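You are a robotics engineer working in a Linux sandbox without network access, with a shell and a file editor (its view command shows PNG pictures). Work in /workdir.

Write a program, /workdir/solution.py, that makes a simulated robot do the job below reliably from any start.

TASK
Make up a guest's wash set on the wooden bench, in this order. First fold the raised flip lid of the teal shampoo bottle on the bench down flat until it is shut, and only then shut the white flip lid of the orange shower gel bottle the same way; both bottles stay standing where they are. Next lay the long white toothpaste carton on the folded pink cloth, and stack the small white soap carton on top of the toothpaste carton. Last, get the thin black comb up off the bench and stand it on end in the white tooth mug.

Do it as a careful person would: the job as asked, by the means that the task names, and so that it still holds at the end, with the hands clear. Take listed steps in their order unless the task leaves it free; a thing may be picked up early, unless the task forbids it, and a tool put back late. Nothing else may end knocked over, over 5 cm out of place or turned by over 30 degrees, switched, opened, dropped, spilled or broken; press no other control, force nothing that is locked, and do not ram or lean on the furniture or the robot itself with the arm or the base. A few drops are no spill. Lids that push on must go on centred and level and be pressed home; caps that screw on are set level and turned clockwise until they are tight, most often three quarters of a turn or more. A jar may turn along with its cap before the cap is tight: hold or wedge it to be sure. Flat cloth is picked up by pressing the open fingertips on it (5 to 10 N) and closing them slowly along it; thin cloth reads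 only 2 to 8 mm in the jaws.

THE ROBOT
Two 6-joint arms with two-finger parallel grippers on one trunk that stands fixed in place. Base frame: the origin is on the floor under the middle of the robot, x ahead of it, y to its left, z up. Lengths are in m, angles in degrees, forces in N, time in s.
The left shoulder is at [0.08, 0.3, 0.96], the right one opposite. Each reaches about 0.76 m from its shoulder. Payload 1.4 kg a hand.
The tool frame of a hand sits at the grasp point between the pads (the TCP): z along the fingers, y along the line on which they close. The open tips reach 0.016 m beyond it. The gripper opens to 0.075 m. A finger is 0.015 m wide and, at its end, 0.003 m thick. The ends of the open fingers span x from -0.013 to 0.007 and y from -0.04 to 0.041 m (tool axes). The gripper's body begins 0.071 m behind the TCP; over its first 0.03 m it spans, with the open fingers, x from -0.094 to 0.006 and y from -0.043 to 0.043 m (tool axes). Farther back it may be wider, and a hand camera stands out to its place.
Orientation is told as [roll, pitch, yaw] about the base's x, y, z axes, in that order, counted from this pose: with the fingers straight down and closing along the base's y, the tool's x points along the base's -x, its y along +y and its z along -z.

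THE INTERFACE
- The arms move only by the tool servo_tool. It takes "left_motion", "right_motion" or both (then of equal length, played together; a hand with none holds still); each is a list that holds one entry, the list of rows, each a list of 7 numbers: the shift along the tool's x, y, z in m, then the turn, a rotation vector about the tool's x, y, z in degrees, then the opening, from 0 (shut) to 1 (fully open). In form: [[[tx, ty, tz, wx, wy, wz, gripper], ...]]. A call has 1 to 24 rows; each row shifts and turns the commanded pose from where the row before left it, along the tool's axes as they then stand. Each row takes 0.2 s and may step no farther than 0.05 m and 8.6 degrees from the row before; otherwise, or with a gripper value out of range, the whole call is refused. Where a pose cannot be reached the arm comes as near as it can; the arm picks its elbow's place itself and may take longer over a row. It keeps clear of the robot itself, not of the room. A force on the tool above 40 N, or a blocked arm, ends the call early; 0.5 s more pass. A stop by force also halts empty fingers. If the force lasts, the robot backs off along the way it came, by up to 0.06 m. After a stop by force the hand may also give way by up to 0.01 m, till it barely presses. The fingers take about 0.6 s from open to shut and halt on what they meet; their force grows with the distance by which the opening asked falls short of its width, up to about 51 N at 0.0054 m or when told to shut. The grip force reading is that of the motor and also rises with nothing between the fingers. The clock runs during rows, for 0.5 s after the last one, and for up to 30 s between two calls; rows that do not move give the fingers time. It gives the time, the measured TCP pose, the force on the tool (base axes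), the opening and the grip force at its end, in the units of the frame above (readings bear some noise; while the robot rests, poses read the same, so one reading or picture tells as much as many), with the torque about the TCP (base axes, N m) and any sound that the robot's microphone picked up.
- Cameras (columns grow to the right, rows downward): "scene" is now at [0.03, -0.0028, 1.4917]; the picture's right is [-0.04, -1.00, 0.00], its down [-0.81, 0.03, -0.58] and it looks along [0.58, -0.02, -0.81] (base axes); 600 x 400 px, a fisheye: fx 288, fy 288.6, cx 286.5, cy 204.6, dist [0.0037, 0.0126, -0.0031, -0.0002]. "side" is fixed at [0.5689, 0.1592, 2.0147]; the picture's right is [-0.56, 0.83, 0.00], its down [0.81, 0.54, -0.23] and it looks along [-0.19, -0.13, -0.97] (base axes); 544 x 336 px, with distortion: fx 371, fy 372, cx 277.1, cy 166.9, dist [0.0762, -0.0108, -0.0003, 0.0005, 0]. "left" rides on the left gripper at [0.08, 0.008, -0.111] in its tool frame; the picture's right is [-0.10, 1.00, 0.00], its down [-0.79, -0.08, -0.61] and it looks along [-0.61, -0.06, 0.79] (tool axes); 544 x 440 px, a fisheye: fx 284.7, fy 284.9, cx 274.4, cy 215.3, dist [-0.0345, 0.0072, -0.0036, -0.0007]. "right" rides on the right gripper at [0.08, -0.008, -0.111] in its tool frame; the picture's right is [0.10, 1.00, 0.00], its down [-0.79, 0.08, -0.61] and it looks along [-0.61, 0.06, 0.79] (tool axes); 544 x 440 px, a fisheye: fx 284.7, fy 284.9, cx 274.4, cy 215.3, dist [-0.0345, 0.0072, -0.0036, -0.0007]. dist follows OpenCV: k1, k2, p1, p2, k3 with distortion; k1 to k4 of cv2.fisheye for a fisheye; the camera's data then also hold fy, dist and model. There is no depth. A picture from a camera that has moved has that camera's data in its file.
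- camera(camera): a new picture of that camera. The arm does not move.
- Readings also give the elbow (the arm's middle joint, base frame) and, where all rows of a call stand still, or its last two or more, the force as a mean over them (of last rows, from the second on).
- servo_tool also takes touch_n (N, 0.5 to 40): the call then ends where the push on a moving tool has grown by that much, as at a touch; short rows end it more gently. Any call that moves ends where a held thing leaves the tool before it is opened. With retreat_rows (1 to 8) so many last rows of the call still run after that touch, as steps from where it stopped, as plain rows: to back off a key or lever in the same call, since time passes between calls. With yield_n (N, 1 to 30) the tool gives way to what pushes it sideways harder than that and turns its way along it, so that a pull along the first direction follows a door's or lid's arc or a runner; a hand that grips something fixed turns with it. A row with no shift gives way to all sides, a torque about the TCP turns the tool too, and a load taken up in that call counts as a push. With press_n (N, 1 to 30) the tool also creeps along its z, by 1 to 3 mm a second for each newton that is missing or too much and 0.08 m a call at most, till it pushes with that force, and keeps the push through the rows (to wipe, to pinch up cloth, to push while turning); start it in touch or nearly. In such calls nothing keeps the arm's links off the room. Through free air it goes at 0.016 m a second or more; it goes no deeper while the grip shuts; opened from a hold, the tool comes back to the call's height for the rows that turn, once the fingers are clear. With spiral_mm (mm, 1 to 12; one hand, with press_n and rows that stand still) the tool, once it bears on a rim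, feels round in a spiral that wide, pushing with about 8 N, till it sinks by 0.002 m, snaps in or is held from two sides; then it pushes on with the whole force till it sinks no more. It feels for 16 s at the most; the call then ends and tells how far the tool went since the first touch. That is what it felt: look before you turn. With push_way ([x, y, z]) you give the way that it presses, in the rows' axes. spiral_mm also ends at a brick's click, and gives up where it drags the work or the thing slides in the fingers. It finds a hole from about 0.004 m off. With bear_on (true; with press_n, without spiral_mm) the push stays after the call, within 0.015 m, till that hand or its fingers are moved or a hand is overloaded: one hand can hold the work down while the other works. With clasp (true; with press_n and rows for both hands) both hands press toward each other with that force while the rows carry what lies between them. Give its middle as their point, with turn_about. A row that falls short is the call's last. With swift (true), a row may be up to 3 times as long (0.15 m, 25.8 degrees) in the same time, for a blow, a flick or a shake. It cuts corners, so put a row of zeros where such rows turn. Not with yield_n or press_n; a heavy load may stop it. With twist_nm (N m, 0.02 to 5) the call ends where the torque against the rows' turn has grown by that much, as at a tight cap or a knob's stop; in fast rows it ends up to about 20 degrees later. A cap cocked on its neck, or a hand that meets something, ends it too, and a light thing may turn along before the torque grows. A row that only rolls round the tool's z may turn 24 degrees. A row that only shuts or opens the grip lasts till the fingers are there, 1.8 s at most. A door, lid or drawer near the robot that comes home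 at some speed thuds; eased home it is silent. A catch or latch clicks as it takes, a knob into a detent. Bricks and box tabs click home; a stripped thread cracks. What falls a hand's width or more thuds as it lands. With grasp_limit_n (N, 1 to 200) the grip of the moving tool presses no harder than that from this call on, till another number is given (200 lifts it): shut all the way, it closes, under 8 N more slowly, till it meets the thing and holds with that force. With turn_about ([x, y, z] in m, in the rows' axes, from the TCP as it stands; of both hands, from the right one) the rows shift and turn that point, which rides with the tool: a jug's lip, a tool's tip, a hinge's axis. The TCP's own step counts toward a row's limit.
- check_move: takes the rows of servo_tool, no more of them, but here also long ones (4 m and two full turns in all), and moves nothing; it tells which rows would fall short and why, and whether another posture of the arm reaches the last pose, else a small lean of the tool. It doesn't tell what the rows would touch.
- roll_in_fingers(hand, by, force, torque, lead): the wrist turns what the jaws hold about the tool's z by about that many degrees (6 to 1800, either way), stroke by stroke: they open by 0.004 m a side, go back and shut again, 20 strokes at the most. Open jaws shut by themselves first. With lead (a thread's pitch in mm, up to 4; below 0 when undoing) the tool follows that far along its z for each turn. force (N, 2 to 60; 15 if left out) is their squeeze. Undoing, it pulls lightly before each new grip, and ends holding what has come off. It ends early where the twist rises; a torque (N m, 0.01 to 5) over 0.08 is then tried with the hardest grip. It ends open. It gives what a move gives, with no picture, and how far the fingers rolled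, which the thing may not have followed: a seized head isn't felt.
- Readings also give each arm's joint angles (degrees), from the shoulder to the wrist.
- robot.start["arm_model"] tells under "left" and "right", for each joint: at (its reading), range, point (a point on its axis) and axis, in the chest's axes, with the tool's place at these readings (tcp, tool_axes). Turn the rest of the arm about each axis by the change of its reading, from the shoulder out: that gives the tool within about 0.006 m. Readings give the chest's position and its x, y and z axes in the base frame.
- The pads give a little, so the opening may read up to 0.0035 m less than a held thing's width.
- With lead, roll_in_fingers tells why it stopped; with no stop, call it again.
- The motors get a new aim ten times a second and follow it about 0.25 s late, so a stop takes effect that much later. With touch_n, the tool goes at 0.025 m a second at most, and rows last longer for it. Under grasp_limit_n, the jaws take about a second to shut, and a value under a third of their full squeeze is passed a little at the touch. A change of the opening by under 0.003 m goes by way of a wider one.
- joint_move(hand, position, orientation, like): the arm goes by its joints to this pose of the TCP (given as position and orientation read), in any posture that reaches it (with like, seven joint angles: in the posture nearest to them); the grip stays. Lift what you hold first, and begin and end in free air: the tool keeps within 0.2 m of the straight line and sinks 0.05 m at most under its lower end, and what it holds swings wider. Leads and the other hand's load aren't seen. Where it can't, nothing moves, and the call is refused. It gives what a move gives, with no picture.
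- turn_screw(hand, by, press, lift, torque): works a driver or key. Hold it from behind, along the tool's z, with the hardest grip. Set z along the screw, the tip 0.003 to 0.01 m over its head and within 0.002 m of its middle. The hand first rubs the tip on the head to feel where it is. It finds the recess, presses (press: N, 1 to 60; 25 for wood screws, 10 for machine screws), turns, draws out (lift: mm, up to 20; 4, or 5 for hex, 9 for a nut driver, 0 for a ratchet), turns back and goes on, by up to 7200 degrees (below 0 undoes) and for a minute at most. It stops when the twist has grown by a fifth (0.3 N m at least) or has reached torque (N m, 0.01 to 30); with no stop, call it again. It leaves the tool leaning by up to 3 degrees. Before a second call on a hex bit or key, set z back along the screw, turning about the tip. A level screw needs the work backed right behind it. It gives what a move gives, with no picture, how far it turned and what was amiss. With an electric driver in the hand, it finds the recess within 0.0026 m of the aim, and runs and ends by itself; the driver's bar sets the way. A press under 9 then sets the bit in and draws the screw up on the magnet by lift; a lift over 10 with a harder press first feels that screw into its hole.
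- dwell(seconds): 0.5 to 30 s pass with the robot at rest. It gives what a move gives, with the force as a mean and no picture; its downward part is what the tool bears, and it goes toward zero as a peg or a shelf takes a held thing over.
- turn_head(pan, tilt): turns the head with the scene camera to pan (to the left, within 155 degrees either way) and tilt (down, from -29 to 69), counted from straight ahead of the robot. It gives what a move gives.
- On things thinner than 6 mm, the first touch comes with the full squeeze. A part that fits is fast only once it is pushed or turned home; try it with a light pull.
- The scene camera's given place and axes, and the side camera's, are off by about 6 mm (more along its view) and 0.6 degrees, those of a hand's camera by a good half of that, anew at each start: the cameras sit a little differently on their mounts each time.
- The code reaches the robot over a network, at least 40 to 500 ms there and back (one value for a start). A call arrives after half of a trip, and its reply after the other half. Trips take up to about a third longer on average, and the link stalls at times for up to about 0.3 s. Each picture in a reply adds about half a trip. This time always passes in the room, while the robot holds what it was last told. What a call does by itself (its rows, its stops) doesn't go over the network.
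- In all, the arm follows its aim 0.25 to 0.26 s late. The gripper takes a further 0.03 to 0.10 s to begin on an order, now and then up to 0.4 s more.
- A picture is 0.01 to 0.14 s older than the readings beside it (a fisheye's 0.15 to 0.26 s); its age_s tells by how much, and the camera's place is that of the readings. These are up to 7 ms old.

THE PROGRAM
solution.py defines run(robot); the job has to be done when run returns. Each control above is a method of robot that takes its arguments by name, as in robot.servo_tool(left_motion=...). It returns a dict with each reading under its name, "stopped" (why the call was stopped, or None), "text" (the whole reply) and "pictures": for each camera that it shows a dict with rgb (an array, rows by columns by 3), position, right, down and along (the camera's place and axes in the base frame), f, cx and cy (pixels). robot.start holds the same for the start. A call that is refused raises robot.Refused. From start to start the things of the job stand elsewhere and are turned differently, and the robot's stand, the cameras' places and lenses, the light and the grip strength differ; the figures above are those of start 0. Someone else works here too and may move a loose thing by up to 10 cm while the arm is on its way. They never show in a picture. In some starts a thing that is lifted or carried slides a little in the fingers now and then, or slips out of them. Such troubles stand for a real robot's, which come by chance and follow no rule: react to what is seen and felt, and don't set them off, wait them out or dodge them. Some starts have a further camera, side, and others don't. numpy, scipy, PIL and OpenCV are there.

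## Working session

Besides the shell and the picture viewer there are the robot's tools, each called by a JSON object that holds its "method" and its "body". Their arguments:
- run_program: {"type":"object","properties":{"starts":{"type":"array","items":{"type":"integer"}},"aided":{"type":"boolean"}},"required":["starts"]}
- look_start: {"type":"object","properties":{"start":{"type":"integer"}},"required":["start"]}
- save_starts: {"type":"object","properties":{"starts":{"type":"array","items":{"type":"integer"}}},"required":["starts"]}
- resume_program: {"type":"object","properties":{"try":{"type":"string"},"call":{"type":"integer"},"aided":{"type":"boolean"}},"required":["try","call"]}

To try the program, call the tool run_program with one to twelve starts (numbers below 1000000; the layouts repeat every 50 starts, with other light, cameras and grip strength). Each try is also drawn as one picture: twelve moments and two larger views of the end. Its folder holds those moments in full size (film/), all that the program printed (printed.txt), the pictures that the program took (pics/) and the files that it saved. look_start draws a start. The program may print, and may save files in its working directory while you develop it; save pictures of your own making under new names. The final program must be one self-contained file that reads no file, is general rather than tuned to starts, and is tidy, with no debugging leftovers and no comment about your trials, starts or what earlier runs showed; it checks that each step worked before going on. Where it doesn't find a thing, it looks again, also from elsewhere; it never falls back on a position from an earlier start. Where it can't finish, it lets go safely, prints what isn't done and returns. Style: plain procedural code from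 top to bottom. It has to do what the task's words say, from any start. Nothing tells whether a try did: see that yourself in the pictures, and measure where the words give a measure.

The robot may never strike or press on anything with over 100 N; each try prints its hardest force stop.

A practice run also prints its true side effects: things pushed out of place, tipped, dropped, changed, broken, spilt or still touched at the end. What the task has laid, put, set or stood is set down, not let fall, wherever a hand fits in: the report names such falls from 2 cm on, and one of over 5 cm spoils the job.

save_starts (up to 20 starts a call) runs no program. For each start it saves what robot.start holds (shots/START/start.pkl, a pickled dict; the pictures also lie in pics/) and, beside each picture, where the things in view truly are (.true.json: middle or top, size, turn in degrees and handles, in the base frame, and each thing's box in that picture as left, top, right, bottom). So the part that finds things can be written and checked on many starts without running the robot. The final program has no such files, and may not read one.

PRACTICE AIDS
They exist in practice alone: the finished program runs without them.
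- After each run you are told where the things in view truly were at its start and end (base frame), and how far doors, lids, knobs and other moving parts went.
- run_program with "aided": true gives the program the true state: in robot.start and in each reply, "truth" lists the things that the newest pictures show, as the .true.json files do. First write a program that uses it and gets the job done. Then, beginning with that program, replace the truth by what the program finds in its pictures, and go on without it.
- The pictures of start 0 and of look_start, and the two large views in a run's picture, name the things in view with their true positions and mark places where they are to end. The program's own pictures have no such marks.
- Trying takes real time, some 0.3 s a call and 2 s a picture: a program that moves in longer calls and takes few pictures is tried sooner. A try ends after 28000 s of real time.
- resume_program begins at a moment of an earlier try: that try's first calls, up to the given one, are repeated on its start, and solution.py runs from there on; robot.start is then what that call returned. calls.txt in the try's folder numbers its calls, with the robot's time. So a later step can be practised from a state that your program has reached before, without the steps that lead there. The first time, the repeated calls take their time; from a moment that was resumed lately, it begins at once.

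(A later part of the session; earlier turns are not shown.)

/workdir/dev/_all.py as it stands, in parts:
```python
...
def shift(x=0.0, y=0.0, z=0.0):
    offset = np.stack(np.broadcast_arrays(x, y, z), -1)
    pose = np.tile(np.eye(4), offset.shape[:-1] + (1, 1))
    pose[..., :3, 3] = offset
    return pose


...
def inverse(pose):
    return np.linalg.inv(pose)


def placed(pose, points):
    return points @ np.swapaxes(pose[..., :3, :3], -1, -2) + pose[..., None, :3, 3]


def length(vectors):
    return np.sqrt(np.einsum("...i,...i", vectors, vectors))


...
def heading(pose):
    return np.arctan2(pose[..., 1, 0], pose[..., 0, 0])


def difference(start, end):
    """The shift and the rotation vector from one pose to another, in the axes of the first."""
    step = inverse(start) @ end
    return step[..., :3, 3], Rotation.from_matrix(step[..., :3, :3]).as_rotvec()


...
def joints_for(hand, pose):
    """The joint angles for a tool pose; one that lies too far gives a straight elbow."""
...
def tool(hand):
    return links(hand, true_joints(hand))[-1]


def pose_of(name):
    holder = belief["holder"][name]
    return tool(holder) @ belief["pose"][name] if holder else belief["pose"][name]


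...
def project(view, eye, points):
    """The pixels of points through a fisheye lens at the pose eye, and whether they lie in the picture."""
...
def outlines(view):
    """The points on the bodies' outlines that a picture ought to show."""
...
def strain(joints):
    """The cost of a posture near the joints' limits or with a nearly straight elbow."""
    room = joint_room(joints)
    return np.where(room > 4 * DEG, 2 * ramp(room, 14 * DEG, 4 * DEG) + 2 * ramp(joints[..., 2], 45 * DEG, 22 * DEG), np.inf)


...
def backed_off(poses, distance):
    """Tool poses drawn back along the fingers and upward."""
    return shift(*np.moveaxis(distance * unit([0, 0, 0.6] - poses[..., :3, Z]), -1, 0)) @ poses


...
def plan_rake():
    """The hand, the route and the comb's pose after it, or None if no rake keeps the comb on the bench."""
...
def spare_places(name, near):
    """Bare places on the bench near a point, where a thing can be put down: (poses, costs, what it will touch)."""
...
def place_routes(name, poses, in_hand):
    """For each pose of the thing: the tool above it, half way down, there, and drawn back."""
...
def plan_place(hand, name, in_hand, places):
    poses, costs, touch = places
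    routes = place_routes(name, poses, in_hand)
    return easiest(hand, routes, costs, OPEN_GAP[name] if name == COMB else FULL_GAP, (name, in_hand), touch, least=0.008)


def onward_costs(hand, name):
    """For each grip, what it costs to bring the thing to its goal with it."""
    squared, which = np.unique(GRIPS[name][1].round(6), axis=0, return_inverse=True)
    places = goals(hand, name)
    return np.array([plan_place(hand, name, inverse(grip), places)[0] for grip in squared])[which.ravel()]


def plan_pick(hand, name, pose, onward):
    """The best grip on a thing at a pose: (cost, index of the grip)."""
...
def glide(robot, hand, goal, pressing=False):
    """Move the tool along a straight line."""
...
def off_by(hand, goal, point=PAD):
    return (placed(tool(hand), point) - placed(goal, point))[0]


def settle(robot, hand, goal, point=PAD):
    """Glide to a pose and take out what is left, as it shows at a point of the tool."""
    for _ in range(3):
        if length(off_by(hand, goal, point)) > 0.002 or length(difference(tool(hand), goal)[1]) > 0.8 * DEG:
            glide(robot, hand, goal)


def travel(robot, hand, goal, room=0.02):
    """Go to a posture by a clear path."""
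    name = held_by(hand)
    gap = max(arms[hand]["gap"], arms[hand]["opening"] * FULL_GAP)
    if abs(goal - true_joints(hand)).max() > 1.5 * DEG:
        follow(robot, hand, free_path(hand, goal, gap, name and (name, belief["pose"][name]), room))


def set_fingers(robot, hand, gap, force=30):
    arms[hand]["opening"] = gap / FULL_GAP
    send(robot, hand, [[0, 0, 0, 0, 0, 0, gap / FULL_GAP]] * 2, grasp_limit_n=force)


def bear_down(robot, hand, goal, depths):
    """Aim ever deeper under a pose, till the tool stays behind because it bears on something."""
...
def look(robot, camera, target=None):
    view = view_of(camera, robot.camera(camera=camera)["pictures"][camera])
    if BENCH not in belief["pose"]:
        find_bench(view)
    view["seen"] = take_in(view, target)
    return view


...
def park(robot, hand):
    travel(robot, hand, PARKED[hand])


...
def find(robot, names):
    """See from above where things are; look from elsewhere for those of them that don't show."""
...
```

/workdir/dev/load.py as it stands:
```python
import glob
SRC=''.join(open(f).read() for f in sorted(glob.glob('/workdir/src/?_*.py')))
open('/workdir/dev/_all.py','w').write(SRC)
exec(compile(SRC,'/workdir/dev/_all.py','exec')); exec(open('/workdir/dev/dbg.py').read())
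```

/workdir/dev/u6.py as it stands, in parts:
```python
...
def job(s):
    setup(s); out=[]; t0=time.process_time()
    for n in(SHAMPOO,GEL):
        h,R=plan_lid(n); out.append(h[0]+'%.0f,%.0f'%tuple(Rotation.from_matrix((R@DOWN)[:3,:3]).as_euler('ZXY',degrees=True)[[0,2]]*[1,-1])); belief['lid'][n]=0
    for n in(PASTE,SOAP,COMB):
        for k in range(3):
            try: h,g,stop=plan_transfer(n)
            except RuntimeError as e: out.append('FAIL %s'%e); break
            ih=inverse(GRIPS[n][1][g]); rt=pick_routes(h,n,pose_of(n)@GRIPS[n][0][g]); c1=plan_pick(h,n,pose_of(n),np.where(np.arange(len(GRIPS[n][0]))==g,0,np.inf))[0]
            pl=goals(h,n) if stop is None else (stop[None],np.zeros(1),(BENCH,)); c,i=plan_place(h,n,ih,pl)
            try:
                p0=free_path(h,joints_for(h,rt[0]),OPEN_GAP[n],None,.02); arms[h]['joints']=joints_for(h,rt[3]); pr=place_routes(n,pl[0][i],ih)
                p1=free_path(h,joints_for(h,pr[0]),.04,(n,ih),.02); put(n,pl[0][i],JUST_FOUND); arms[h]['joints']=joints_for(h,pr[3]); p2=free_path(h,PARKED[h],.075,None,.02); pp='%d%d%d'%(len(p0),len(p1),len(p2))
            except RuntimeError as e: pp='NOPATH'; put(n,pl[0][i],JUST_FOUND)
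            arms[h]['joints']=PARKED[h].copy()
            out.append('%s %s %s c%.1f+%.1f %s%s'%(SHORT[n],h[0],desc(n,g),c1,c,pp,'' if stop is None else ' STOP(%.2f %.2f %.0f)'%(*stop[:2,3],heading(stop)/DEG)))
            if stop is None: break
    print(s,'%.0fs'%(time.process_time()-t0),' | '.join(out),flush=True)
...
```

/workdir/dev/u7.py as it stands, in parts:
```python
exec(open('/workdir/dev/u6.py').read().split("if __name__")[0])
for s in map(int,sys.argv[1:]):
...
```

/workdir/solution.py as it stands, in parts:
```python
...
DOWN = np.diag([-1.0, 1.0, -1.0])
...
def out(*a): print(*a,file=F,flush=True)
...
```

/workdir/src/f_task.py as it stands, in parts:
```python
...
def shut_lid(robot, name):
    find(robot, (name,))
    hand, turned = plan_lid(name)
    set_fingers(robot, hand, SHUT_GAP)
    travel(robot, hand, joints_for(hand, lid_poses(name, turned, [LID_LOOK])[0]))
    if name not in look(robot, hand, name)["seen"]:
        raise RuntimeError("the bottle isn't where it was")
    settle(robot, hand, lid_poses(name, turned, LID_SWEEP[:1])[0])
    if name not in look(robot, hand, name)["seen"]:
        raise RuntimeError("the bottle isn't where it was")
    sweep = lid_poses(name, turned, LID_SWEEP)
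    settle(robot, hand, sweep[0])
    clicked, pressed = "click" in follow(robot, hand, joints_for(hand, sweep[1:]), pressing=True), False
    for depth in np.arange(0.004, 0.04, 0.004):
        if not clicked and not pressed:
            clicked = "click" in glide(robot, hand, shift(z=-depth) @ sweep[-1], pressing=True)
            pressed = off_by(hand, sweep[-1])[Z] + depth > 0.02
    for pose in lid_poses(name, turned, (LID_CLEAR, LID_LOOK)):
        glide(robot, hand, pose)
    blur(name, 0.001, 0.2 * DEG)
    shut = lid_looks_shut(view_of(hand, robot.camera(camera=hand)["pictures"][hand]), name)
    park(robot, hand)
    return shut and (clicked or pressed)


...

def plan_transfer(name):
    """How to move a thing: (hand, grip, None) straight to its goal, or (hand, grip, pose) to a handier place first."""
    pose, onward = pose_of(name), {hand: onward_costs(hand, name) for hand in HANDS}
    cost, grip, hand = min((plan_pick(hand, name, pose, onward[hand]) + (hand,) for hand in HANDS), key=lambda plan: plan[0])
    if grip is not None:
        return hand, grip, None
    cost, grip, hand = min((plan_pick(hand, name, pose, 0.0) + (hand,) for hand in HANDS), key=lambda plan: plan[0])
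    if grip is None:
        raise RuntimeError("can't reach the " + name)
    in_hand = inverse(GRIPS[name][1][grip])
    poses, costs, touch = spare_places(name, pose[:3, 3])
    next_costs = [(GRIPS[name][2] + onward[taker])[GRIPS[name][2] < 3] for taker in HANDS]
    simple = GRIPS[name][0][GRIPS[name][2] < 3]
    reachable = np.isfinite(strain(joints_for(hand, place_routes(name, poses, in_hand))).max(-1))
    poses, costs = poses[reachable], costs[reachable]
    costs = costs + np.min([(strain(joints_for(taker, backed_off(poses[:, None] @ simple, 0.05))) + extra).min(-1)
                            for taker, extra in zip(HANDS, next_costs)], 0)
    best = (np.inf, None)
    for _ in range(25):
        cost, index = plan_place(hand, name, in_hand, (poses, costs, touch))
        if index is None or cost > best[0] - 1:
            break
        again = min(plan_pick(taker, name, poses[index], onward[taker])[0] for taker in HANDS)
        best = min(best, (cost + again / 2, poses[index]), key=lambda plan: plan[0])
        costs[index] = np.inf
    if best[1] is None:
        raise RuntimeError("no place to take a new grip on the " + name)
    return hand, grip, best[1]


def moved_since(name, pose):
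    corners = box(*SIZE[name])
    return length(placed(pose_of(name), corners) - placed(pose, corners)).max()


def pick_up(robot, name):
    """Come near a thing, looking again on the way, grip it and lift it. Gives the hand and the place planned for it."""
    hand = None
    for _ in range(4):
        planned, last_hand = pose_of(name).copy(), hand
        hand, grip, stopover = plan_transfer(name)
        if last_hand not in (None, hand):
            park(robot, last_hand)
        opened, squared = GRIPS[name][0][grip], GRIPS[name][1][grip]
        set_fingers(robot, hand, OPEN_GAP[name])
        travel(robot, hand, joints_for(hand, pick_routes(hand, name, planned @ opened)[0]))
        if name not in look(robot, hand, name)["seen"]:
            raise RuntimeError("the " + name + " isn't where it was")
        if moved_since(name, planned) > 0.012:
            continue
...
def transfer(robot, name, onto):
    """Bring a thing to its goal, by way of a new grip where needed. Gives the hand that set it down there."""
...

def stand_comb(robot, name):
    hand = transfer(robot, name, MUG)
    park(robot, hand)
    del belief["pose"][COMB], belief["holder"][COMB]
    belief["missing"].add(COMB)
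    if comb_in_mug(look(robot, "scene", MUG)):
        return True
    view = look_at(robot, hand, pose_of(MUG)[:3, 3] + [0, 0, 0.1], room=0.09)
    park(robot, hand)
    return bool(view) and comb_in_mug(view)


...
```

```bash
cd /workdir; export OPENBLAS_NUM_THREADS=1; python - <<'E'
s=open('src/f_task.py').read()
old=s[s.index("def plan_transfer(name):"):s.index("def moved_since")]
new='''def best_pick(name, pose, onward):
    """The best way for either hand to pick a thing up from a pose: (cost, hand, grip)."""
    return min(((*plan_pick(hand, name, pose, onward[hand]), hand) for hand in HANDS), key=lambda plan: plan[0])


def plan_stopover(hand, name, grip, onward):
    """A place to put a gripped thing down, from where a new grip brings it to its goal: (cost, pose)."""
    in_hand, simple = inverse(GRIPS[name][1][grip]), GRIPS[name][2] < 2
    poses, costs, touch = spare_places(name, pose_of(name)[:3, 3])
    reachable = np.isfinite(strain(joints_for(hand, place_routes(name, poses, in_hand))).max(-1))
    poses, costs = poses[reachable], costs[reachable]
    hovers = backed_off(poses[:, None] @ GRIPS[name][0][simple], 0.05)
    costs = costs + np.min([(strain(joints_for(taker, hovers)) + (GRIPS[name][2] + onward[taker])[simple]).min(-1)
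                            for taker in HANDS], 0)
    best = (np.inf, None)
    for _ in range(25):
        cost, index = plan_place(hand, name, in_hand, (poses, costs, touch))
        if index is None or cost > best[0] - 1:
            break
        best = min(best, (cost + best_pick(name, poses[index], onward)[0] / 2, poses[index]), key=lambda plan: plan[0])
        costs[index] = np.inf
    return best


def plan_transfer(name):
    """How to move a thing: (cost, hand, grip, pose of a handier place to bring it to first or None)."""
    onward = {hand: onward_costs(hand, name) for hand in HANDS}
    cost, grip, hand = best_pick(name, pose_of(name), onward)
    plans = [(cost, hand, grip, None)]
    if cost > 9:
        cost, grip, hand = best_pick(name, pose_of(name), dict.fromkeys(HANDS, 0.0))
        if grip is not None:
            extra, stopover = plan_stopover(hand, name, grip, onward)
            plans.append((cost + extra + 4, hand, grip, stopover))
    return min(plans, key=lambda plan: plan[0])


'''
s=s.replace(old,new).replace("(cost, hand, grip).","(cost, grip, hand).")
s=s.replace("""        hand, grip, stopover = plan_transfer(name)
""","""        cost, hand, grip, stopover = plan_transfer(name)
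        if np.isinf(cost):
            raise RuntimeError("can't reach the " + name)
""")
old=s[s.index("def stand_comb"):s.index("    park(robot, hand)\n    del belief")]
new='''def rake_comb(robot, hand, route, end):
    """Draw the comb along the bench with the shut fingertips."""
    planned = pose_of(COMB).copy()
    set_fingers(robot, hand, SHUT_GAP)
    travel(robot, hand, joints_for(hand, planned @ route[0]))
    for pose in (backed_off(route[1], 0.02), route[1]):
        if COMB not in look(robot, hand, COMB)["seen"] or moved_since(COMB, planned) > 0.016:
            raise RuntimeError("the comb isn't where it was")
        settle(robot, hand, pose_of(COMB) @ pose)
    _, _, down, drawn, lifted = pose_of(COMB) @ route
    bear_down(robot, hand, down, (0.005, 0.009, 0.013))
    glide(robot, hand, shift(z=-0.007) @ drawn, pressing=True)
    put(COMB, pose_of(COMB) @ end, JUST_FOUND)
    glide(robot, hand, lifted)
    park(robot, hand)


def stand_comb(robot, name):
    for _ in range(2):
        find(robot, (COMB, MUG))
        rake = plan_transfer(COMB)[0] > 7 and plan_rake()
        if not rake:
            break
        rake_comb(robot, *rake)
    hand = transfer(robot, name, MUG)
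'''
s=s.replace(old,new)
open('src/f_task.py','w').write(s)
s=open('dev/u6.py').read()
s=s.replace("""            try: h,g,stop=plan_transfer(n)
            except RuntimeError as e: out.append('FAIL %s'%e); break
""","""            c0,h,g,stop=plan_transfer(n)
            if n==COMB and c0>7 and k==0:
                r=plan_rake()
                if r: out.append('RAKE c%.1f'%c0); put(n,pose_of(n)@r[2],JUST_FOUND); c0,h,g,stop=plan_transfer(n)
            if np.isinf(c0): out.append('FAIL '+n); break
""")
open('dev/u6.py','w').write(s)
E
cat > dev/hooks.py <<'E'


# ================= dev hooks
import pickle, time, traceback, sys
np.set_printoptions(suppress=True,precision=1,linewidth=220)
TRUE={SHAMPOO:'shampoo bottle',GEL:'shower gel bottle',CLOTH:'folded cleaning cloth',MUG:'tooth mug',PASTE:'toothpaste box',SOAP:'soap box',COMB:'comb'}
SHORT={SHAMPOO:'teal',GEL:'oran',CLOTH:'clot',MUG:'mug',PASTE:'past',SOAP:'soap',COMB:'comb',BENCH:'bnch','left fingers':'fing','right fingers':'fing'}
DEV={'n':0,'truth':{},'depth':0,'tally':None,'clock':0,'f':None}
def log(*a):
    if DEV['f'] is None: DEV['f']=open('out.txt','w')
    DEV['f'].write('%3d '%DEV['n']+' '*DEV['depth']+' '.join(str(x) for x in a)+'\n'); DEV['f'].flush()
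class Proxy:
    def __init__(s,r): s.r=r; s.start=r.start; s.Refused=r.Refused
    def __getattr__(s,k):
        f=getattr(s.r,k)
        def g(**kw):
            DEV['n']+=1; r=f(**kw); DEV['last']=r
            if k=='camera': DEV['truth']={t['name']:t for t in (r.get('truth') or [])}; DEV['pic']=r['pictures'][kw['camera']]
            if r.get('stopped') or r.get('heard'): log('!!',k,'stopped',r.get('stopped'),'heard',r.get('heard'))
            return r
        return g
def _err(n):
    T=DEV['truth']
    if n not in belief['pose'] or TRUE[n] not in T: return ''
    p=pose_of(n); t=T[TRUE[n]]; c=placed(p,np.array([[0,0,SIZE[n][2]/2]]))[0]; per=90 if n==CLOTH else 180
    e=(c-t['centre'])*1000
    return '[%.0f %.0f %.0f%s]'%(*e,'' if n==MUG or t.get('tilt',0)>20 else ' %.0fd'%((heading(p)/DEG-t.get('yaw',0)+(90 if n in LIDS else 0)+per/2)%per-per/2))
def _overlay(view):
    im=(np.clip(view['rgb']/255,0,1)**.75*255).astype(np.uint8); eye=pose_of(view['camera'])
    try:
        o,c,p,n=outlines(view)
        for a in project(view,eye,p)[0]: cv2.circle(im,tuple(np.round(a).astype(int)),1,(0,255,0),-1)
    except Exception: pass
    cv2.putText(im,'%d %s'%(DEV['n'],view['camera']),(4,16),0,.55,(255,255,0),2)
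    cv2.imwrite('ov_%03d.jpg'%DEV['n'],im[...,::-1],[1,88])
_fit=fit
def fit(view):
    t=_fit(view); DEV['tallies'].append(t); return t
DEV['tallies']=[]
_view_of=view_of
def view_of(camera,picture):
    pickle.dump((camera,belief,arms,cameras,terrain['height'],picture,DEV['truth']),open('st_%03d.pkl'%DEV['n'],'wb'))
    return _view_of(camera,picture)
_take_in=take_in
def take_in(view,target=None):
    DEV['tallies']=[]; t0=time.process_time(); seen=_take_in(view,target); k=len(DEV['tallies']); dt=time.process_time()-t0
    b=copy.deepcopy(belief); t=_fit(view); belief.update(b)
    log('look',view['camera'][0],'f%d'%k,' '.join('%s%s %d/%d%s'%('' if n in seen or n not in THINGS else '?',SHORT[n],*t[n],_err(n) if n in THINGS else '') for n in t if t[n][1] and n!=BENCH),('MISSING '+' '.join(SHORT[n] for n in belief['missing'])) if belief['missing'] else '')
    _overlay(view); return seen
def _gdesc(n,g):
    o=GRIPS[n][0][g]; r=Rotation.from_matrix((o@DOWN)[:3,:3]).as_euler('ZXY',degrees=True)
    return 'x%.0f yaw%.0f roll%.0f lean%.0f'%(o[0,3]*1000,r[0],r[1],-r[2])
def _wrap(name,after=None,before=True):
    f=globals()[name]
    def g(*a,**k):
        if before: log('>',name,*[SHORT.get(x,x) for x in a if isinstance(x,str)]); DEV['depth']+=1
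        try: r=f(*a,**k)
        finally:
            if before: DEV['depth']-=1
        if after: log('=',name,after(r,*a,**k))
        return r
    globals()[name]=g
for _n in ('survey','find','pick_up','set_down','rake_comb','clear_hands'):
    if _n in globals(): _wrap(_n)
_wrap('plan_transfer',lambda r,n:'%.1f %s %s %s'%(r[0],r[1],r[2] is not None and _gdesc(n,r[2]),r[3] is not None and r[3][:2,3]*100),False)
_wrap('plan_lid',lambda r,n:(r[0],Rotation.from_matrix((r[1]@DOWN)[:3,:3]).as_euler('ZXY',degrees=True)),False)
_wrap('lid_looks_shut',lambda r,v,n:(_overlay(v),r,[t[n] for t in DEV['tallies'][-2:]],DEV['truth'].get(TRUE[n]+' flip lid',{}).get('now'))[1:],False)
_wrap('comb_in_mug',lambda r,*a:r,False)
_wrap('rests_on',lambda r,n,b:(r,SHORT[n],placed(inverse(pose_of(b)),pose_of(n)[None,:3,3])[0]*1000),False)
_wrap('set_fingers',lambda r,rb,h,g,*a:'%s %.3f -> %.4f'%(h[0],g,arms[h]['gap']),False)
_wrap('bear_down',lambda r,rb,h,g,d:(r,off_by(h,g)*1000),False)
_wrap('settle',lambda r,rb,h,g,p=PAD:(off_by(h,g,p)*1000,round(length(difference(tool(h),g)[1])/DEG,1)),False)
_wrap('free_path',lambda r,h,g,*a:(h[0],len(r),(g/DEG).round()),False)
def attempt(robot, action, *arguments):
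    log('#',action.__name__,*arguments); t0=time.process_time()
    try:
        r=action(robot, *arguments); log('# ->',r,'cpu %.0f'%(time.process_time()-t0)); return r
    except (RuntimeError, robot.Refused) as trouble:
        tb=traceback.extract_tb(sys.exc_info()[2]); log('TROUBLE',trouble,[f.name for f in tb if f.name not in('g','attempt')])
        print("Trouble at",DEV['n'],trouble); return False
_run=run
def run(robot):
    try: _run(Proxy(robot))
    except Exception:
        log(traceback.format_exc()); raise
E
cat > mk.sh <<'E'
#!/bin/sh
cd /workdir
if [ "$1" = final ]; then cat src/?_*.py > solution.py; else cat src/?_*.py dev/hooks.py > solution.py; fi
python -c "import ast;ast.parse(open('solution.py').read())" && wc -l solution.py
E
chmod +x mk.sh; ./mk.sh
```

```text
1482 solution.py
```

{"method": "run_program", "body": {"starts": [0], "aided": true}}

```text
start 0: the program ran to its end; ended at 253 s after 138 calls; force stops 0; side effects: none; picture: runs/010_start0/film.png
truly, at the start (base frame, m): shampoo bottle flip lid middle [0.478, -0.1, 1.064], turned to 110.0 degrees (shut 0.0, open 150.0); shower gel bottle flip lid middle [0.48, 0.02, 1.044], turned to 110.0 degrees (shut 0.0, open 150.0); toothpaste box middle [0.464, 0.471, 0.869], turned 40.0 degrees; folded cleaning cloth middle [0.575, 0.254, 0.86], turned 33.0 degrees; soap box middle [0.415, 0.2, 0.867], turned 90.0 degrees; comb middle [0.409, -0.104, 0.852], turned -87.0 degrees; tooth mug middle [0.512, -0.249, 0.9], turned 41.0 degrees; shampoo bottle middle [0.51, -0.1, 0.947], turned 90.0 degrees; shower gel bottle middle [0.51, 0.02, 0.938], turned 90.0 degrees; cleaning cupboard drawer middle [0.681, 0.49, 0.729], slid to 0.0 (shut 0.0, open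 0.575); soap bottle middle [0.72, 0.08, 0.906], turned -90.0 degrees; sponge middle [0.72, -0.34, 0.866]; soap refill bottle middle [0.81, 0.36, 0.951], turned -100.0 degrees; soap pump head middle [0.71, -0.11, 0.864], slid to -0.0 (shut 0.0, open 0.012); bottle cap middle [0.81, 0.36, 1.048], turned -100.0 degrees
truly, at the end (base frame, m): shampoo bottle flip lid middle [0.51, -0.1, 1.05], turned to -0.0 degrees (shut 0.0, open 150.0); shower gel bottle flip lid middle [0.51, 0.02, 1.03], turned to -0.0 degrees (shut 0.0, open 150.0); toothpaste box middle [0.577, 0.255, 0.889], turned -6.0 degrees; folded cleaning cloth middle [0.575, 0.254, 0.86], turned 33.0 degrees; soap box middle [0.566, 0.257, 0.925], turned 174.0 degrees; comb middle [0.523, -0.234, 0.941], turned 53.0 degrees; tooth mug middle [0.512, -0.249, 0.9], turned 41.0 degrees
truly, parts that move: shampoo bottle flip lid turns from 0 (shut) to 150 (open) degrees: 110 at the start, -0 to 110 on the way, -0 at the end; shower gel bottle flip lid turns from 0 (shut) to 150 (open) degrees: 110 at the start, -0 to 110 on the way, -0 at the end; cleaning cupboard drawer slides from 0 (shut) to 575 (open) mm: 0 at the start, 0 to 0 on the way, 0 at the end; soap pump head slides from 0 (shut) to 12 (open) mm: -0 at the start, -0 to -0 on the way, -0 at the end; left soap cupboard door turns from 0 (shut) to 108 (open) degrees: 0 at the start, 0 to 0 on the way, 0 at the end; right soap cupboard door turns from 0 (shut) to 108 (open) degrees: 0 at the start, 0 to 0 on the way, 0 at the end; top drawer chest drawer slides from 0 (shut) to 575 (open) mm: 0 at the start, 0 to 0 on the way, 0 at the end
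The wash set is made up.
```

```bash
cd /workdir; cut -c1-250 runs/010_start0/out.txt
```

```text
  0 # g
  0 > survey
  6  look s f19 teal 40/56 oran 56/65 clot 37/38[11 7 -0 2d] mug 34/36[14 3 -0] comb 24/37[11 5 -0 0d] past 37/37[11 5 -0 0d] soap 29/36[10 4 -0 -0d] 
  6  = free_path ('l', 1, array([  4.,  -4.,  97.,  69.,  23., -24.]))
  8  look l f1 teal 61/68[9 4 1 -1d] oran 91/102[9 5 1 -0d] clot 62/67[9 7 -0 2d] mug 26/30[13 2 0] comb 37/37[10 5 -0 0d] past 31/37[7 4 0 0d] soap 57/58[8 4 -0 -1d] fing 46/51 
  8  = free_path ('l', 1, array([  1.,  16.,  76.,  60.,   7., -61.]))
 10  look l f1 clot 88/93[8 9 -0 2d] past 19/29[6 7 -0 0d] soap 27/42[7 5 -0 -0d] fing 46/51 
 10  = free_path ('l', 1, array([19.,  0., 92., 59., -7., 50.]))
 12  look l f1 ?teal 6/12 oran 67/67 clot 18/18[5 9 -0 2d] ?mug 4/4[10 4 0] comb 14/14[7 6 -0 0d] past 74/77[3 6 -0 0d] soap 26/28[5 5 -0 0d] fing 47/51 
 12  = free_path ('l', 1, array([70.,  0., 85., 85.,  0.,  0.]))
 13  = free_path ('r', 1, array([ -5.,  -1.,  89.,  69., -33., -47.]))
 15  look r f2 teal 81/87[4 4 1 0d] oran 83/90[4 4 1 -1d] ?clot 4/5[4 7 -0 1d] mug 50/51[6 5 0] comb 44/46[5 3 -0 0d] ?past 10/26[3 5 -0 0d] soap 29/36[4 4 -0 -0d] fing 37/50 
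 15  = free_path ('r', 1, array([   3.,  -11.,  101.,   65.,  -30., -101.]))
 17  look r f1 teal 80/90[4 4 1 1d] oran 13/14[4 4 1 -1d] ?clot 5/5[4 7 -0 1d] mug 32/39[5 4 0] comb 40/47[5 3 -1 0d] past 14/23[3 5 -0 0d] soap 26/36[4 4 -0 -0d] fing 23/50 
 17  = free_path ('r', 1, array([ 3., -5., 91., 65., -7., 62.]))
 20  look r f1 teal 89/103[4 4 1 1d] oran 20/20[3 4 1 -1d] mug 49/50[5 4 0] comb 33/33[5 3 -1 0d] fing 46/50 
 20  = free_path ('r', 1, array([-70.,   0.,  85.,  85.,   0.,   0.]))
 21 # -> None cpu 8
 21 # shut_lid shampoo bottle
 21 > find
 22  look s f4 teal 39/57 oran 53/63 clot 38/38[3 7 -0 1d] mug 36/36[5 4 0] comb 24/37[5 3 -1 0d] past 36/37[3 5 0 0d] soap 25/36[3 4 -0 -0d] 
 22 = plan_lid ('right', array([ 20.,   0., -60.]))
 23 = set_fingers r 0.010 -> 0.0109
 23 = free_path ('r', 1, array([32., -8., 86., 43.,  9.,  5.]))
 25 look r f1 teal 75/77[3 2 1 1d] oran 63/88[3 2 0 -0d] clot 39/39[3 5 -0 1d] mug 10/10[4 2 0] past 20/20[2 4 0 0d] soap 15/15[2 2 -0 -0d] fing 3/50 
 28 = settle (array([-1.3, -0.6,  1.3]), np.float64(0.4))
 29 look r f1 teal 79/81[3 2 1 1d] oran 67/94[3 2 0 0d] clot 37/38[3 5 -0 1d] ?mug 9/14[4 2 0] past 18/18[1 4 0 0d] soap 15/15[2 2 -0 -0d] fing 4/50 
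 31 = settle (array([0.5, 1.5, 0.7]), np.float64(0.3))
 32 !! servo_tool stopped None heard click
 35 = lid_looks_shut (True, [(44, 72), (66, 66)], -0.0)
 35 = free_path ('r', 1, array([-70.,   0.,  85.,  85.,   0.,   0.]))
 36 # -> True cpu 1
 36 # shut_lid shower gel bottle
 36 > find
 37  look s f3 teal 44/60 oran 54/64 clot 38/38[2 5 -0 1d] mug 36/36[4 2 0] comb 24/37[4 1 -1 0d] past 35/37[1 4 0 0d] soap 24/36[2 2 -0 -0d] 
 37 = plan_lid ('left', array([-40.,   0., -65.]))
 38 = set_fingers l 0.010 -> 0.0102
 38 = free_path ('l', 1, array([-35.,  -4.,  91.,  28.,   4.,   2.]))
 40 look l f2 teal 76/80[2 4 1 1d] oran 60/69[2 4 0 -0d] mug 37/38[3 3 1] ?comb 7/7[3 3 -1 0d] fing 9/47 
 43 = settle (array([1.6, 0.2, 1.2]), np.float64(0.7))
 44 look l f3 teal 83/87[2 4 1 1d] oran 70/84[2 4 0 -0d] mug 31/38[3 4 1] comb 10/10[3 3 -1 0d] fing 3/46 
 45 = settle (array([ 0.1, -0.9, -0.9]), np.float64(0.5))
 46 !! servo_tool stopped None heard click
 49 = lid_looks_shut (True, [(32, 65), (53, 55)], -0.0)
 49 = free_path ('l', 1, array([70.,  0., 85., 85.,  0.,  0.]))
 50 # -> True cpu 1
 50 # lay_carton toothpaste carton
 50 > find
 51  look s f1 teal 44/60 oran 61/70 clot 38/38[1 7 -0 1d] mug 36/36[3 4 1] comb 24/37[2 3 -1 0d] past 36/37[0 7 0 0d] soap 25/36[1 5 -0 -0d] 
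 51 > pick_up past
 51  = plan_transfer 0.6 left x0 yaw-0 roll0 lean28 False
 52  = set_fingers l 0.075 -> 0.0746
 52  = free_path ('l', 1, array([ 21.,  13.,  84.,  56.,  -9., -17.]))
 54  look l f1 clot 45/46[0 7 -0 1d] past 81/81[-1 7 0 0d] fing 42/51 
 57  = settle (array([-1.1,  0.4,  0.2]), np.float64(0.2))
 58  look l f1 clot 38/38[-1 6 -0 1d] past 93/93[-1 6 0 -0d] fing 45/51 
 58  = settle (array([ 0.2, -0.5,  0.7]), np.float64(0.3))
 61  = set_fingers l 0.000 -> 0.0413
 63  = settle (array([ 0.2, -0.9, -0.7]), np.float64(0.3))
 64  look l f1 clot 33/33[-1 6 -0 1d] past 79/94[-1 7 0 0d] fing 7/8 
 64 > set_down left past
 64  = free_path ('l', 1, array([-4., 40., 50., 62.,  1.,  1.]))
 66  look s f1 teal 43/60[1 4 1 1d] oran 62/70[0 4 -1 -0d] clot 24/24[-1 6 -0 1d] mug 36/36[2 4 1] comb 24/37[1 3 -1 0d] past 17/18[-2 6 4 0d] soap 29/36[-0 5 -0 -0d] 
 67  look l f1 ?oran 3/3[0 4 -1 -0d] clot 49/56[-1 6 -0 1d] past 86/95[-1 5 1 0d] fing 7/7 
 70  = settle (array([-1.6, -0.8, -5.3]), np.float64(0.6))
 73  = settle (array([1.7, 0.2, 2.3]), np.float64(0.5))
 75  = bear_down (True, array([ 3. , -0.4,  0.4]))
 76  = set_fingers l 0.075 -> 0.0749
 78 look l f1 oran 21/22[-0 4 -1 -0d] clot 77/83[-1 7 -0 1d] past 81/81[0 6 2 0d] fing 39/51 
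 78 = free_path ('l', 1, array([70.,  0., 85., 85.,  0.,  0.]))
 79 > find
 80  look s f5 teal 44/60 oran 60/70 clot 32/32[-1 7 -0 1d] mug 35/36[2 4 1] comb 24/37[1 3 -1 0d] past 33/37[-0 6 2 0d] soap 26/36[-1 5 -0 -0d] 
 80 = rests_on (np.True_, 'past', array([ 3.1, -1.6, 22.1]))
 80 = rests_on (np.True_, 'past', array([ 3.1, -1.6, 22.1]))
 80 # -> True cpu 3
 80 # lay_carton soap carton
 80 > find
 81  look s f3 teal 44/60 oran 60/70 clot 32/32[-1 7 -0 1d] mug 36/36[2 4 1] comb 24/37[1 3 -1 0d] past 34/37[-0 6 2 0d] soap 26/36[-1 5 -0 -0d] 
 81 > pick_up soap
 81  = plan_transfer 0.7 left x0 yaw-0 roll0 lean28 False
 82  = set_fingers l 0.075 -> 0.0749
 82  = free_path ('l', 1, array([-5., 15., 80., 83., 28., 85.]))
 85  look l f3 ?teal 1/11[0 4 1 1d] ?oran 3/3[0 4 -1 -0d] clot 24/28[-1 7 -0 1d] mug 11/12[2 3 1] comb 28/37[1 3 -1 0d] past 49/51[-0 6 1 0d] soap 40/69[-0 5 -1 -0d] fing 21/51 
 86  = settle (array([-0.4,  0.2,  0.8]), np.float64(0.2))
 87  look l f3 ?teal 3/10[0 4 1 1d] clot 21/25[-1 7 -0 1d] ?mug 7/7[2 4 1] comb 29/37[1 3 -1 0d] past 49/52[-0 6 1 0d] soap 47/82[-1 5 -1 -0d] fing 29/51 
 88  = settle (array([-0.1, -0. ,  0.9]), np.float64(0.3))
 91  = set_fingers l 0.000 -> 0.0607
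 95  = settle (array([ 2.4, -1.2,  3.1]), np.float64(0.4))
 96  look l f1 clot 19/23[-1 7 -1 1d] ?mug 7/7[2 4 1] comb 14/15[1 3 -1 0d] past 42/43[-0 6 1 0d] soap 51/85[-1 4 -1 -0d] fing 3/10 
 96 > set_down left soap
 96  = free_path ('l', 2, array([-4., 40., 42., 71.,  2.,  1.]))
 98  look s f1 teal 43/60[0 4 1 1d] oran 62/70[-0 4 -1 -0d] clot 24/24[-1 7 -1 1d] mug 34/36[2 4 1] comb 24/37[1 3 -1 0d] past 24/25[-0 6 1 0d] ?soap 4/19[5 6 -5 -0d] 
 99  look l f1 oran 15/17[-0 4 -1 -0d] clot 55/62[-2 7 -1 1d] past 30/30[-1 6 1 0d] soap 63/85[1 6 -0 -0d] fing 9/10 
102  = settle (array([-4.5,  0.2, -4.8]), np.float64(1.1))
105  = settle (array([1.6, 1.3, 0.6]), np.float64(0.5))
106  = bear_down (True, array([-0.3,  0.5,  4. ]))
107  = set_fingers l 0.075 -> 0.0749
109 look l f2 oran 29/31[-1 4 -1 -0d] clot 55/61[-2 7 -1 1d] past 23/23[-1 6 2 0d] soap 48/60[1 6 -1 1d] fing 39/51 
109 = free_path ('l', 1, array([70.,  0., 85., 85.,  0.,  0.]))
110 > find
111  look s f2 teal 45/60 oran 61/70 clot 30/30[-2 7 -1 1d] mug 36/36[2 4 1] comb 24/37[1 4 -1 0d] past 26/28[-1 6 2 0d] soap 23/30[1 6 -1 1d] 
111 = rests_on (np.True_, 'past', array([ 2.5, -1.5, 22.2]))
111 = rests_on (np.True_, 'soap', array([-8.8,  0.3, 35.1]))
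111 # -> True cpu 3
111 # stand_comb comb
111 > find
112  look s f3 teal 43/60 oran 61/70 clot 30/30[-2 7 -1 1d] mug 35/36[2 4 1] comb 24/37[1 4 -1 0d] past 26/28[-1 6 2 0d] soap 22/30[1 5 -2 1d] 
112 = plan_transfer 0.1 right x60 yaw-0 roll0 lean-15 False
112 > find
113  look s f3 teal 44/60 oran 61/70 clot 30/30[-2 7 -1 1d] mug 36/36[2 4 1] comb 24/37[1 4 -1 0d] past 26/28[-1 6 2 0d] soap 24/30[1 5 -2 1d] 
113 > pick_up comb
113  = plan_transfer 0.1 right x60 yaw-0 roll0 lean-15 False
114  = set_fingers r 0.058 -> 0.0584
114  = free_path ('r', 1, array([  6.,  17.,  83.,  79., -15.,  93.]))
116  look r f3 teal 43/57[6 7 1 6d] ?oran 7/7[-1 4 -2 -0d] mug 29/30[1 3 1] comb 71/72[0 3 -1 0d] fing 48/50 
117  = settle (array([-1.1,  0.4, -0.2]), np.float64(0.3))
118  look r f3 ?teal 27/53[5 6 1 8d] mug 34/42[0 3 1] comb 86/91[-0 3 -1 0d] fing 45/50 
118  = settle (array([ 0.2, -0.1,  0.8]), np.float64(0.4))
120  = bear_down (True, array([ 0.9, -1. ,  1.1]))
121  = set_fingers r 0.000 -> 0.0389
123  = settle (array([0.5, 0.1, 1.2]), np.float64(0.2))
124  look r f3 teal 31/57[8 3 1 1d] ?oran 5/5[-2 3 -2 -0d] mug 38/43[-0 3 1] comb 54/70[-0 3 -3 0d] fing 26/32 
124 > set_down right comb
124  = free_path ('r', 3, array([-12.,   5.,  77.,  41., -58., -28.]))
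127  look s f4 teal 47/59[-1 4 1 2d] oran 60/70[-1 3 -2 -0d] clot 30/30[-2 6 -1 1d] mug 30/33[-0 3 1] ?comb 13/30[-0 3 -1] past 26/28[-2 6 2 0d] soap 23/30[1 4 -2 0d] 
128  look r f2 teal 58/59[-1 3 1 1d] ?oran 16/38[-1 3 -2 -0d] ?clot 7/8[-2 6 -1 1d] ?comb 15/73[-3 2 -1] past 10/10[-2 6 1 0d] ?soap 3/5[1 4 -2 0d] fing 3/20 
129  = settle (array([-1.2, -0. , -0.3]), np.float64(0.2))
134  = bear_down (True, array([1. , 1.3, 0.6]))
135  = set_fingers r 0.075 -> 0.0749
136 = free_path ('r', 1, array([-70.,   0.,  85.,  85.,   0.,   0.]))
138 look s f6 teal 43/59 oran 60/70 clot 30/30[-2 6 -1 1d] mug 32/36[-2 4 -0] past 26/28[-2 6 2 0d] soap 23/30[1 5 -2 0d] MISSING comb
138 = comb_in_mug True
138 # -> True cpu 11
```

View /workdir/runs/010_start0/film.png

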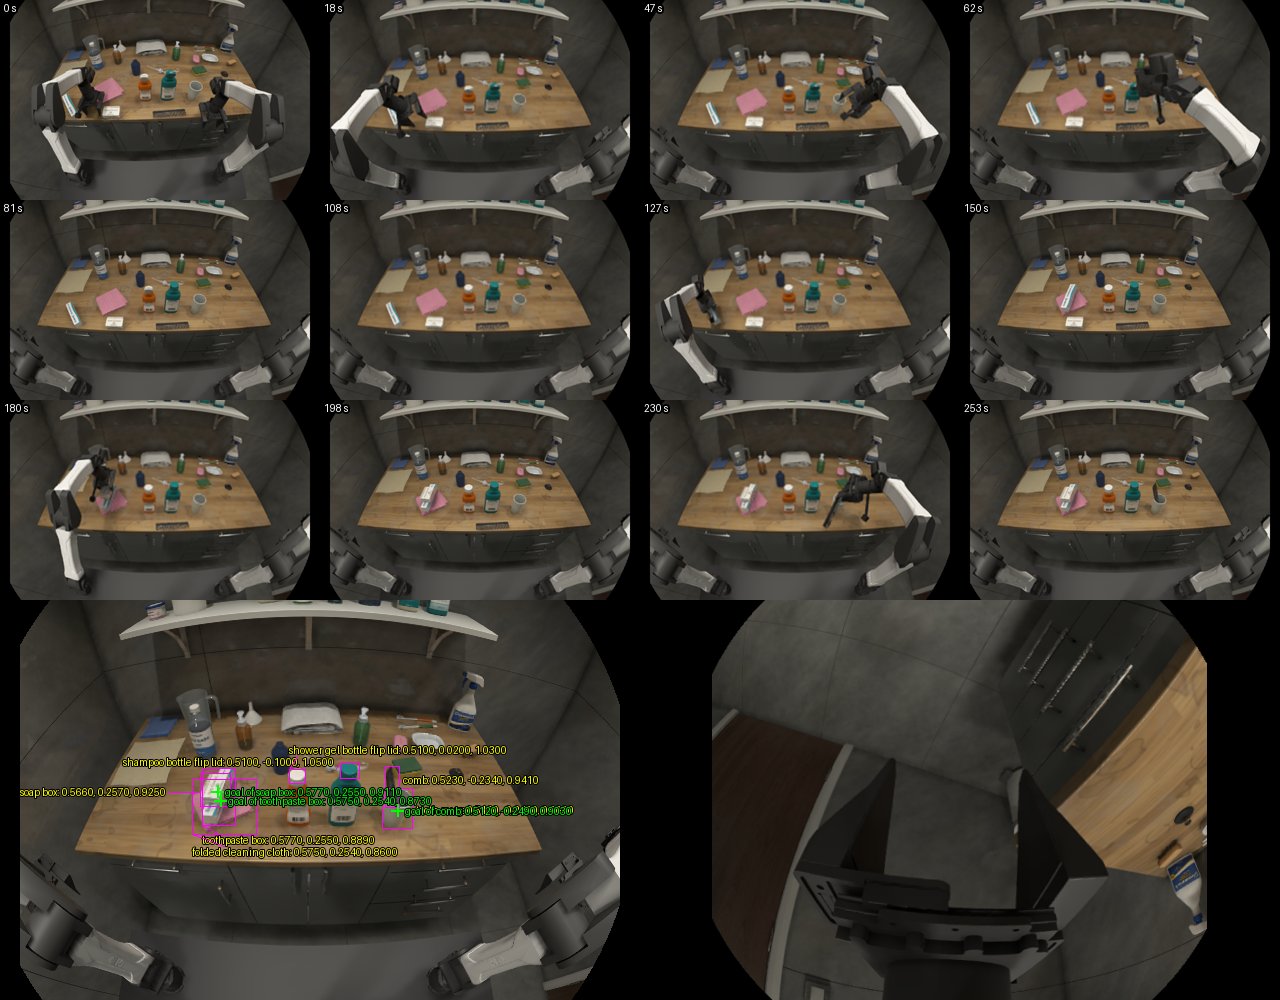

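```bash
cd /workdir; cat > ov.py <<'E'
import sys,glob,cv2,numpy as np
d=glob.glob('/workdir/runs/%03d_*'%int(sys.argv[1]))[0]; ims=[cv2.imread('%s/ov_%03d.jpg'%(d,int(n))) for n in sys.argv[2:]]
cols=min(len(ims),3 if len(ims)>4 else 2); rows=-(-len(ims)//cols); W=np.zeros((rows*440,cols*544,3),np.uint8)
for i,m in enumerate(ims):
    if m.shape[1]>544: m=m[:,28:572]
    W[i//cols*440:i//cols*440+m.shape[0],i%cols*544:i%cols*544+544]=m
cv2.imwrite('/workdir/view/a.png',W)
E
python ov.py 10 85 96 118 124 128 29
```

```text
(no output)
```

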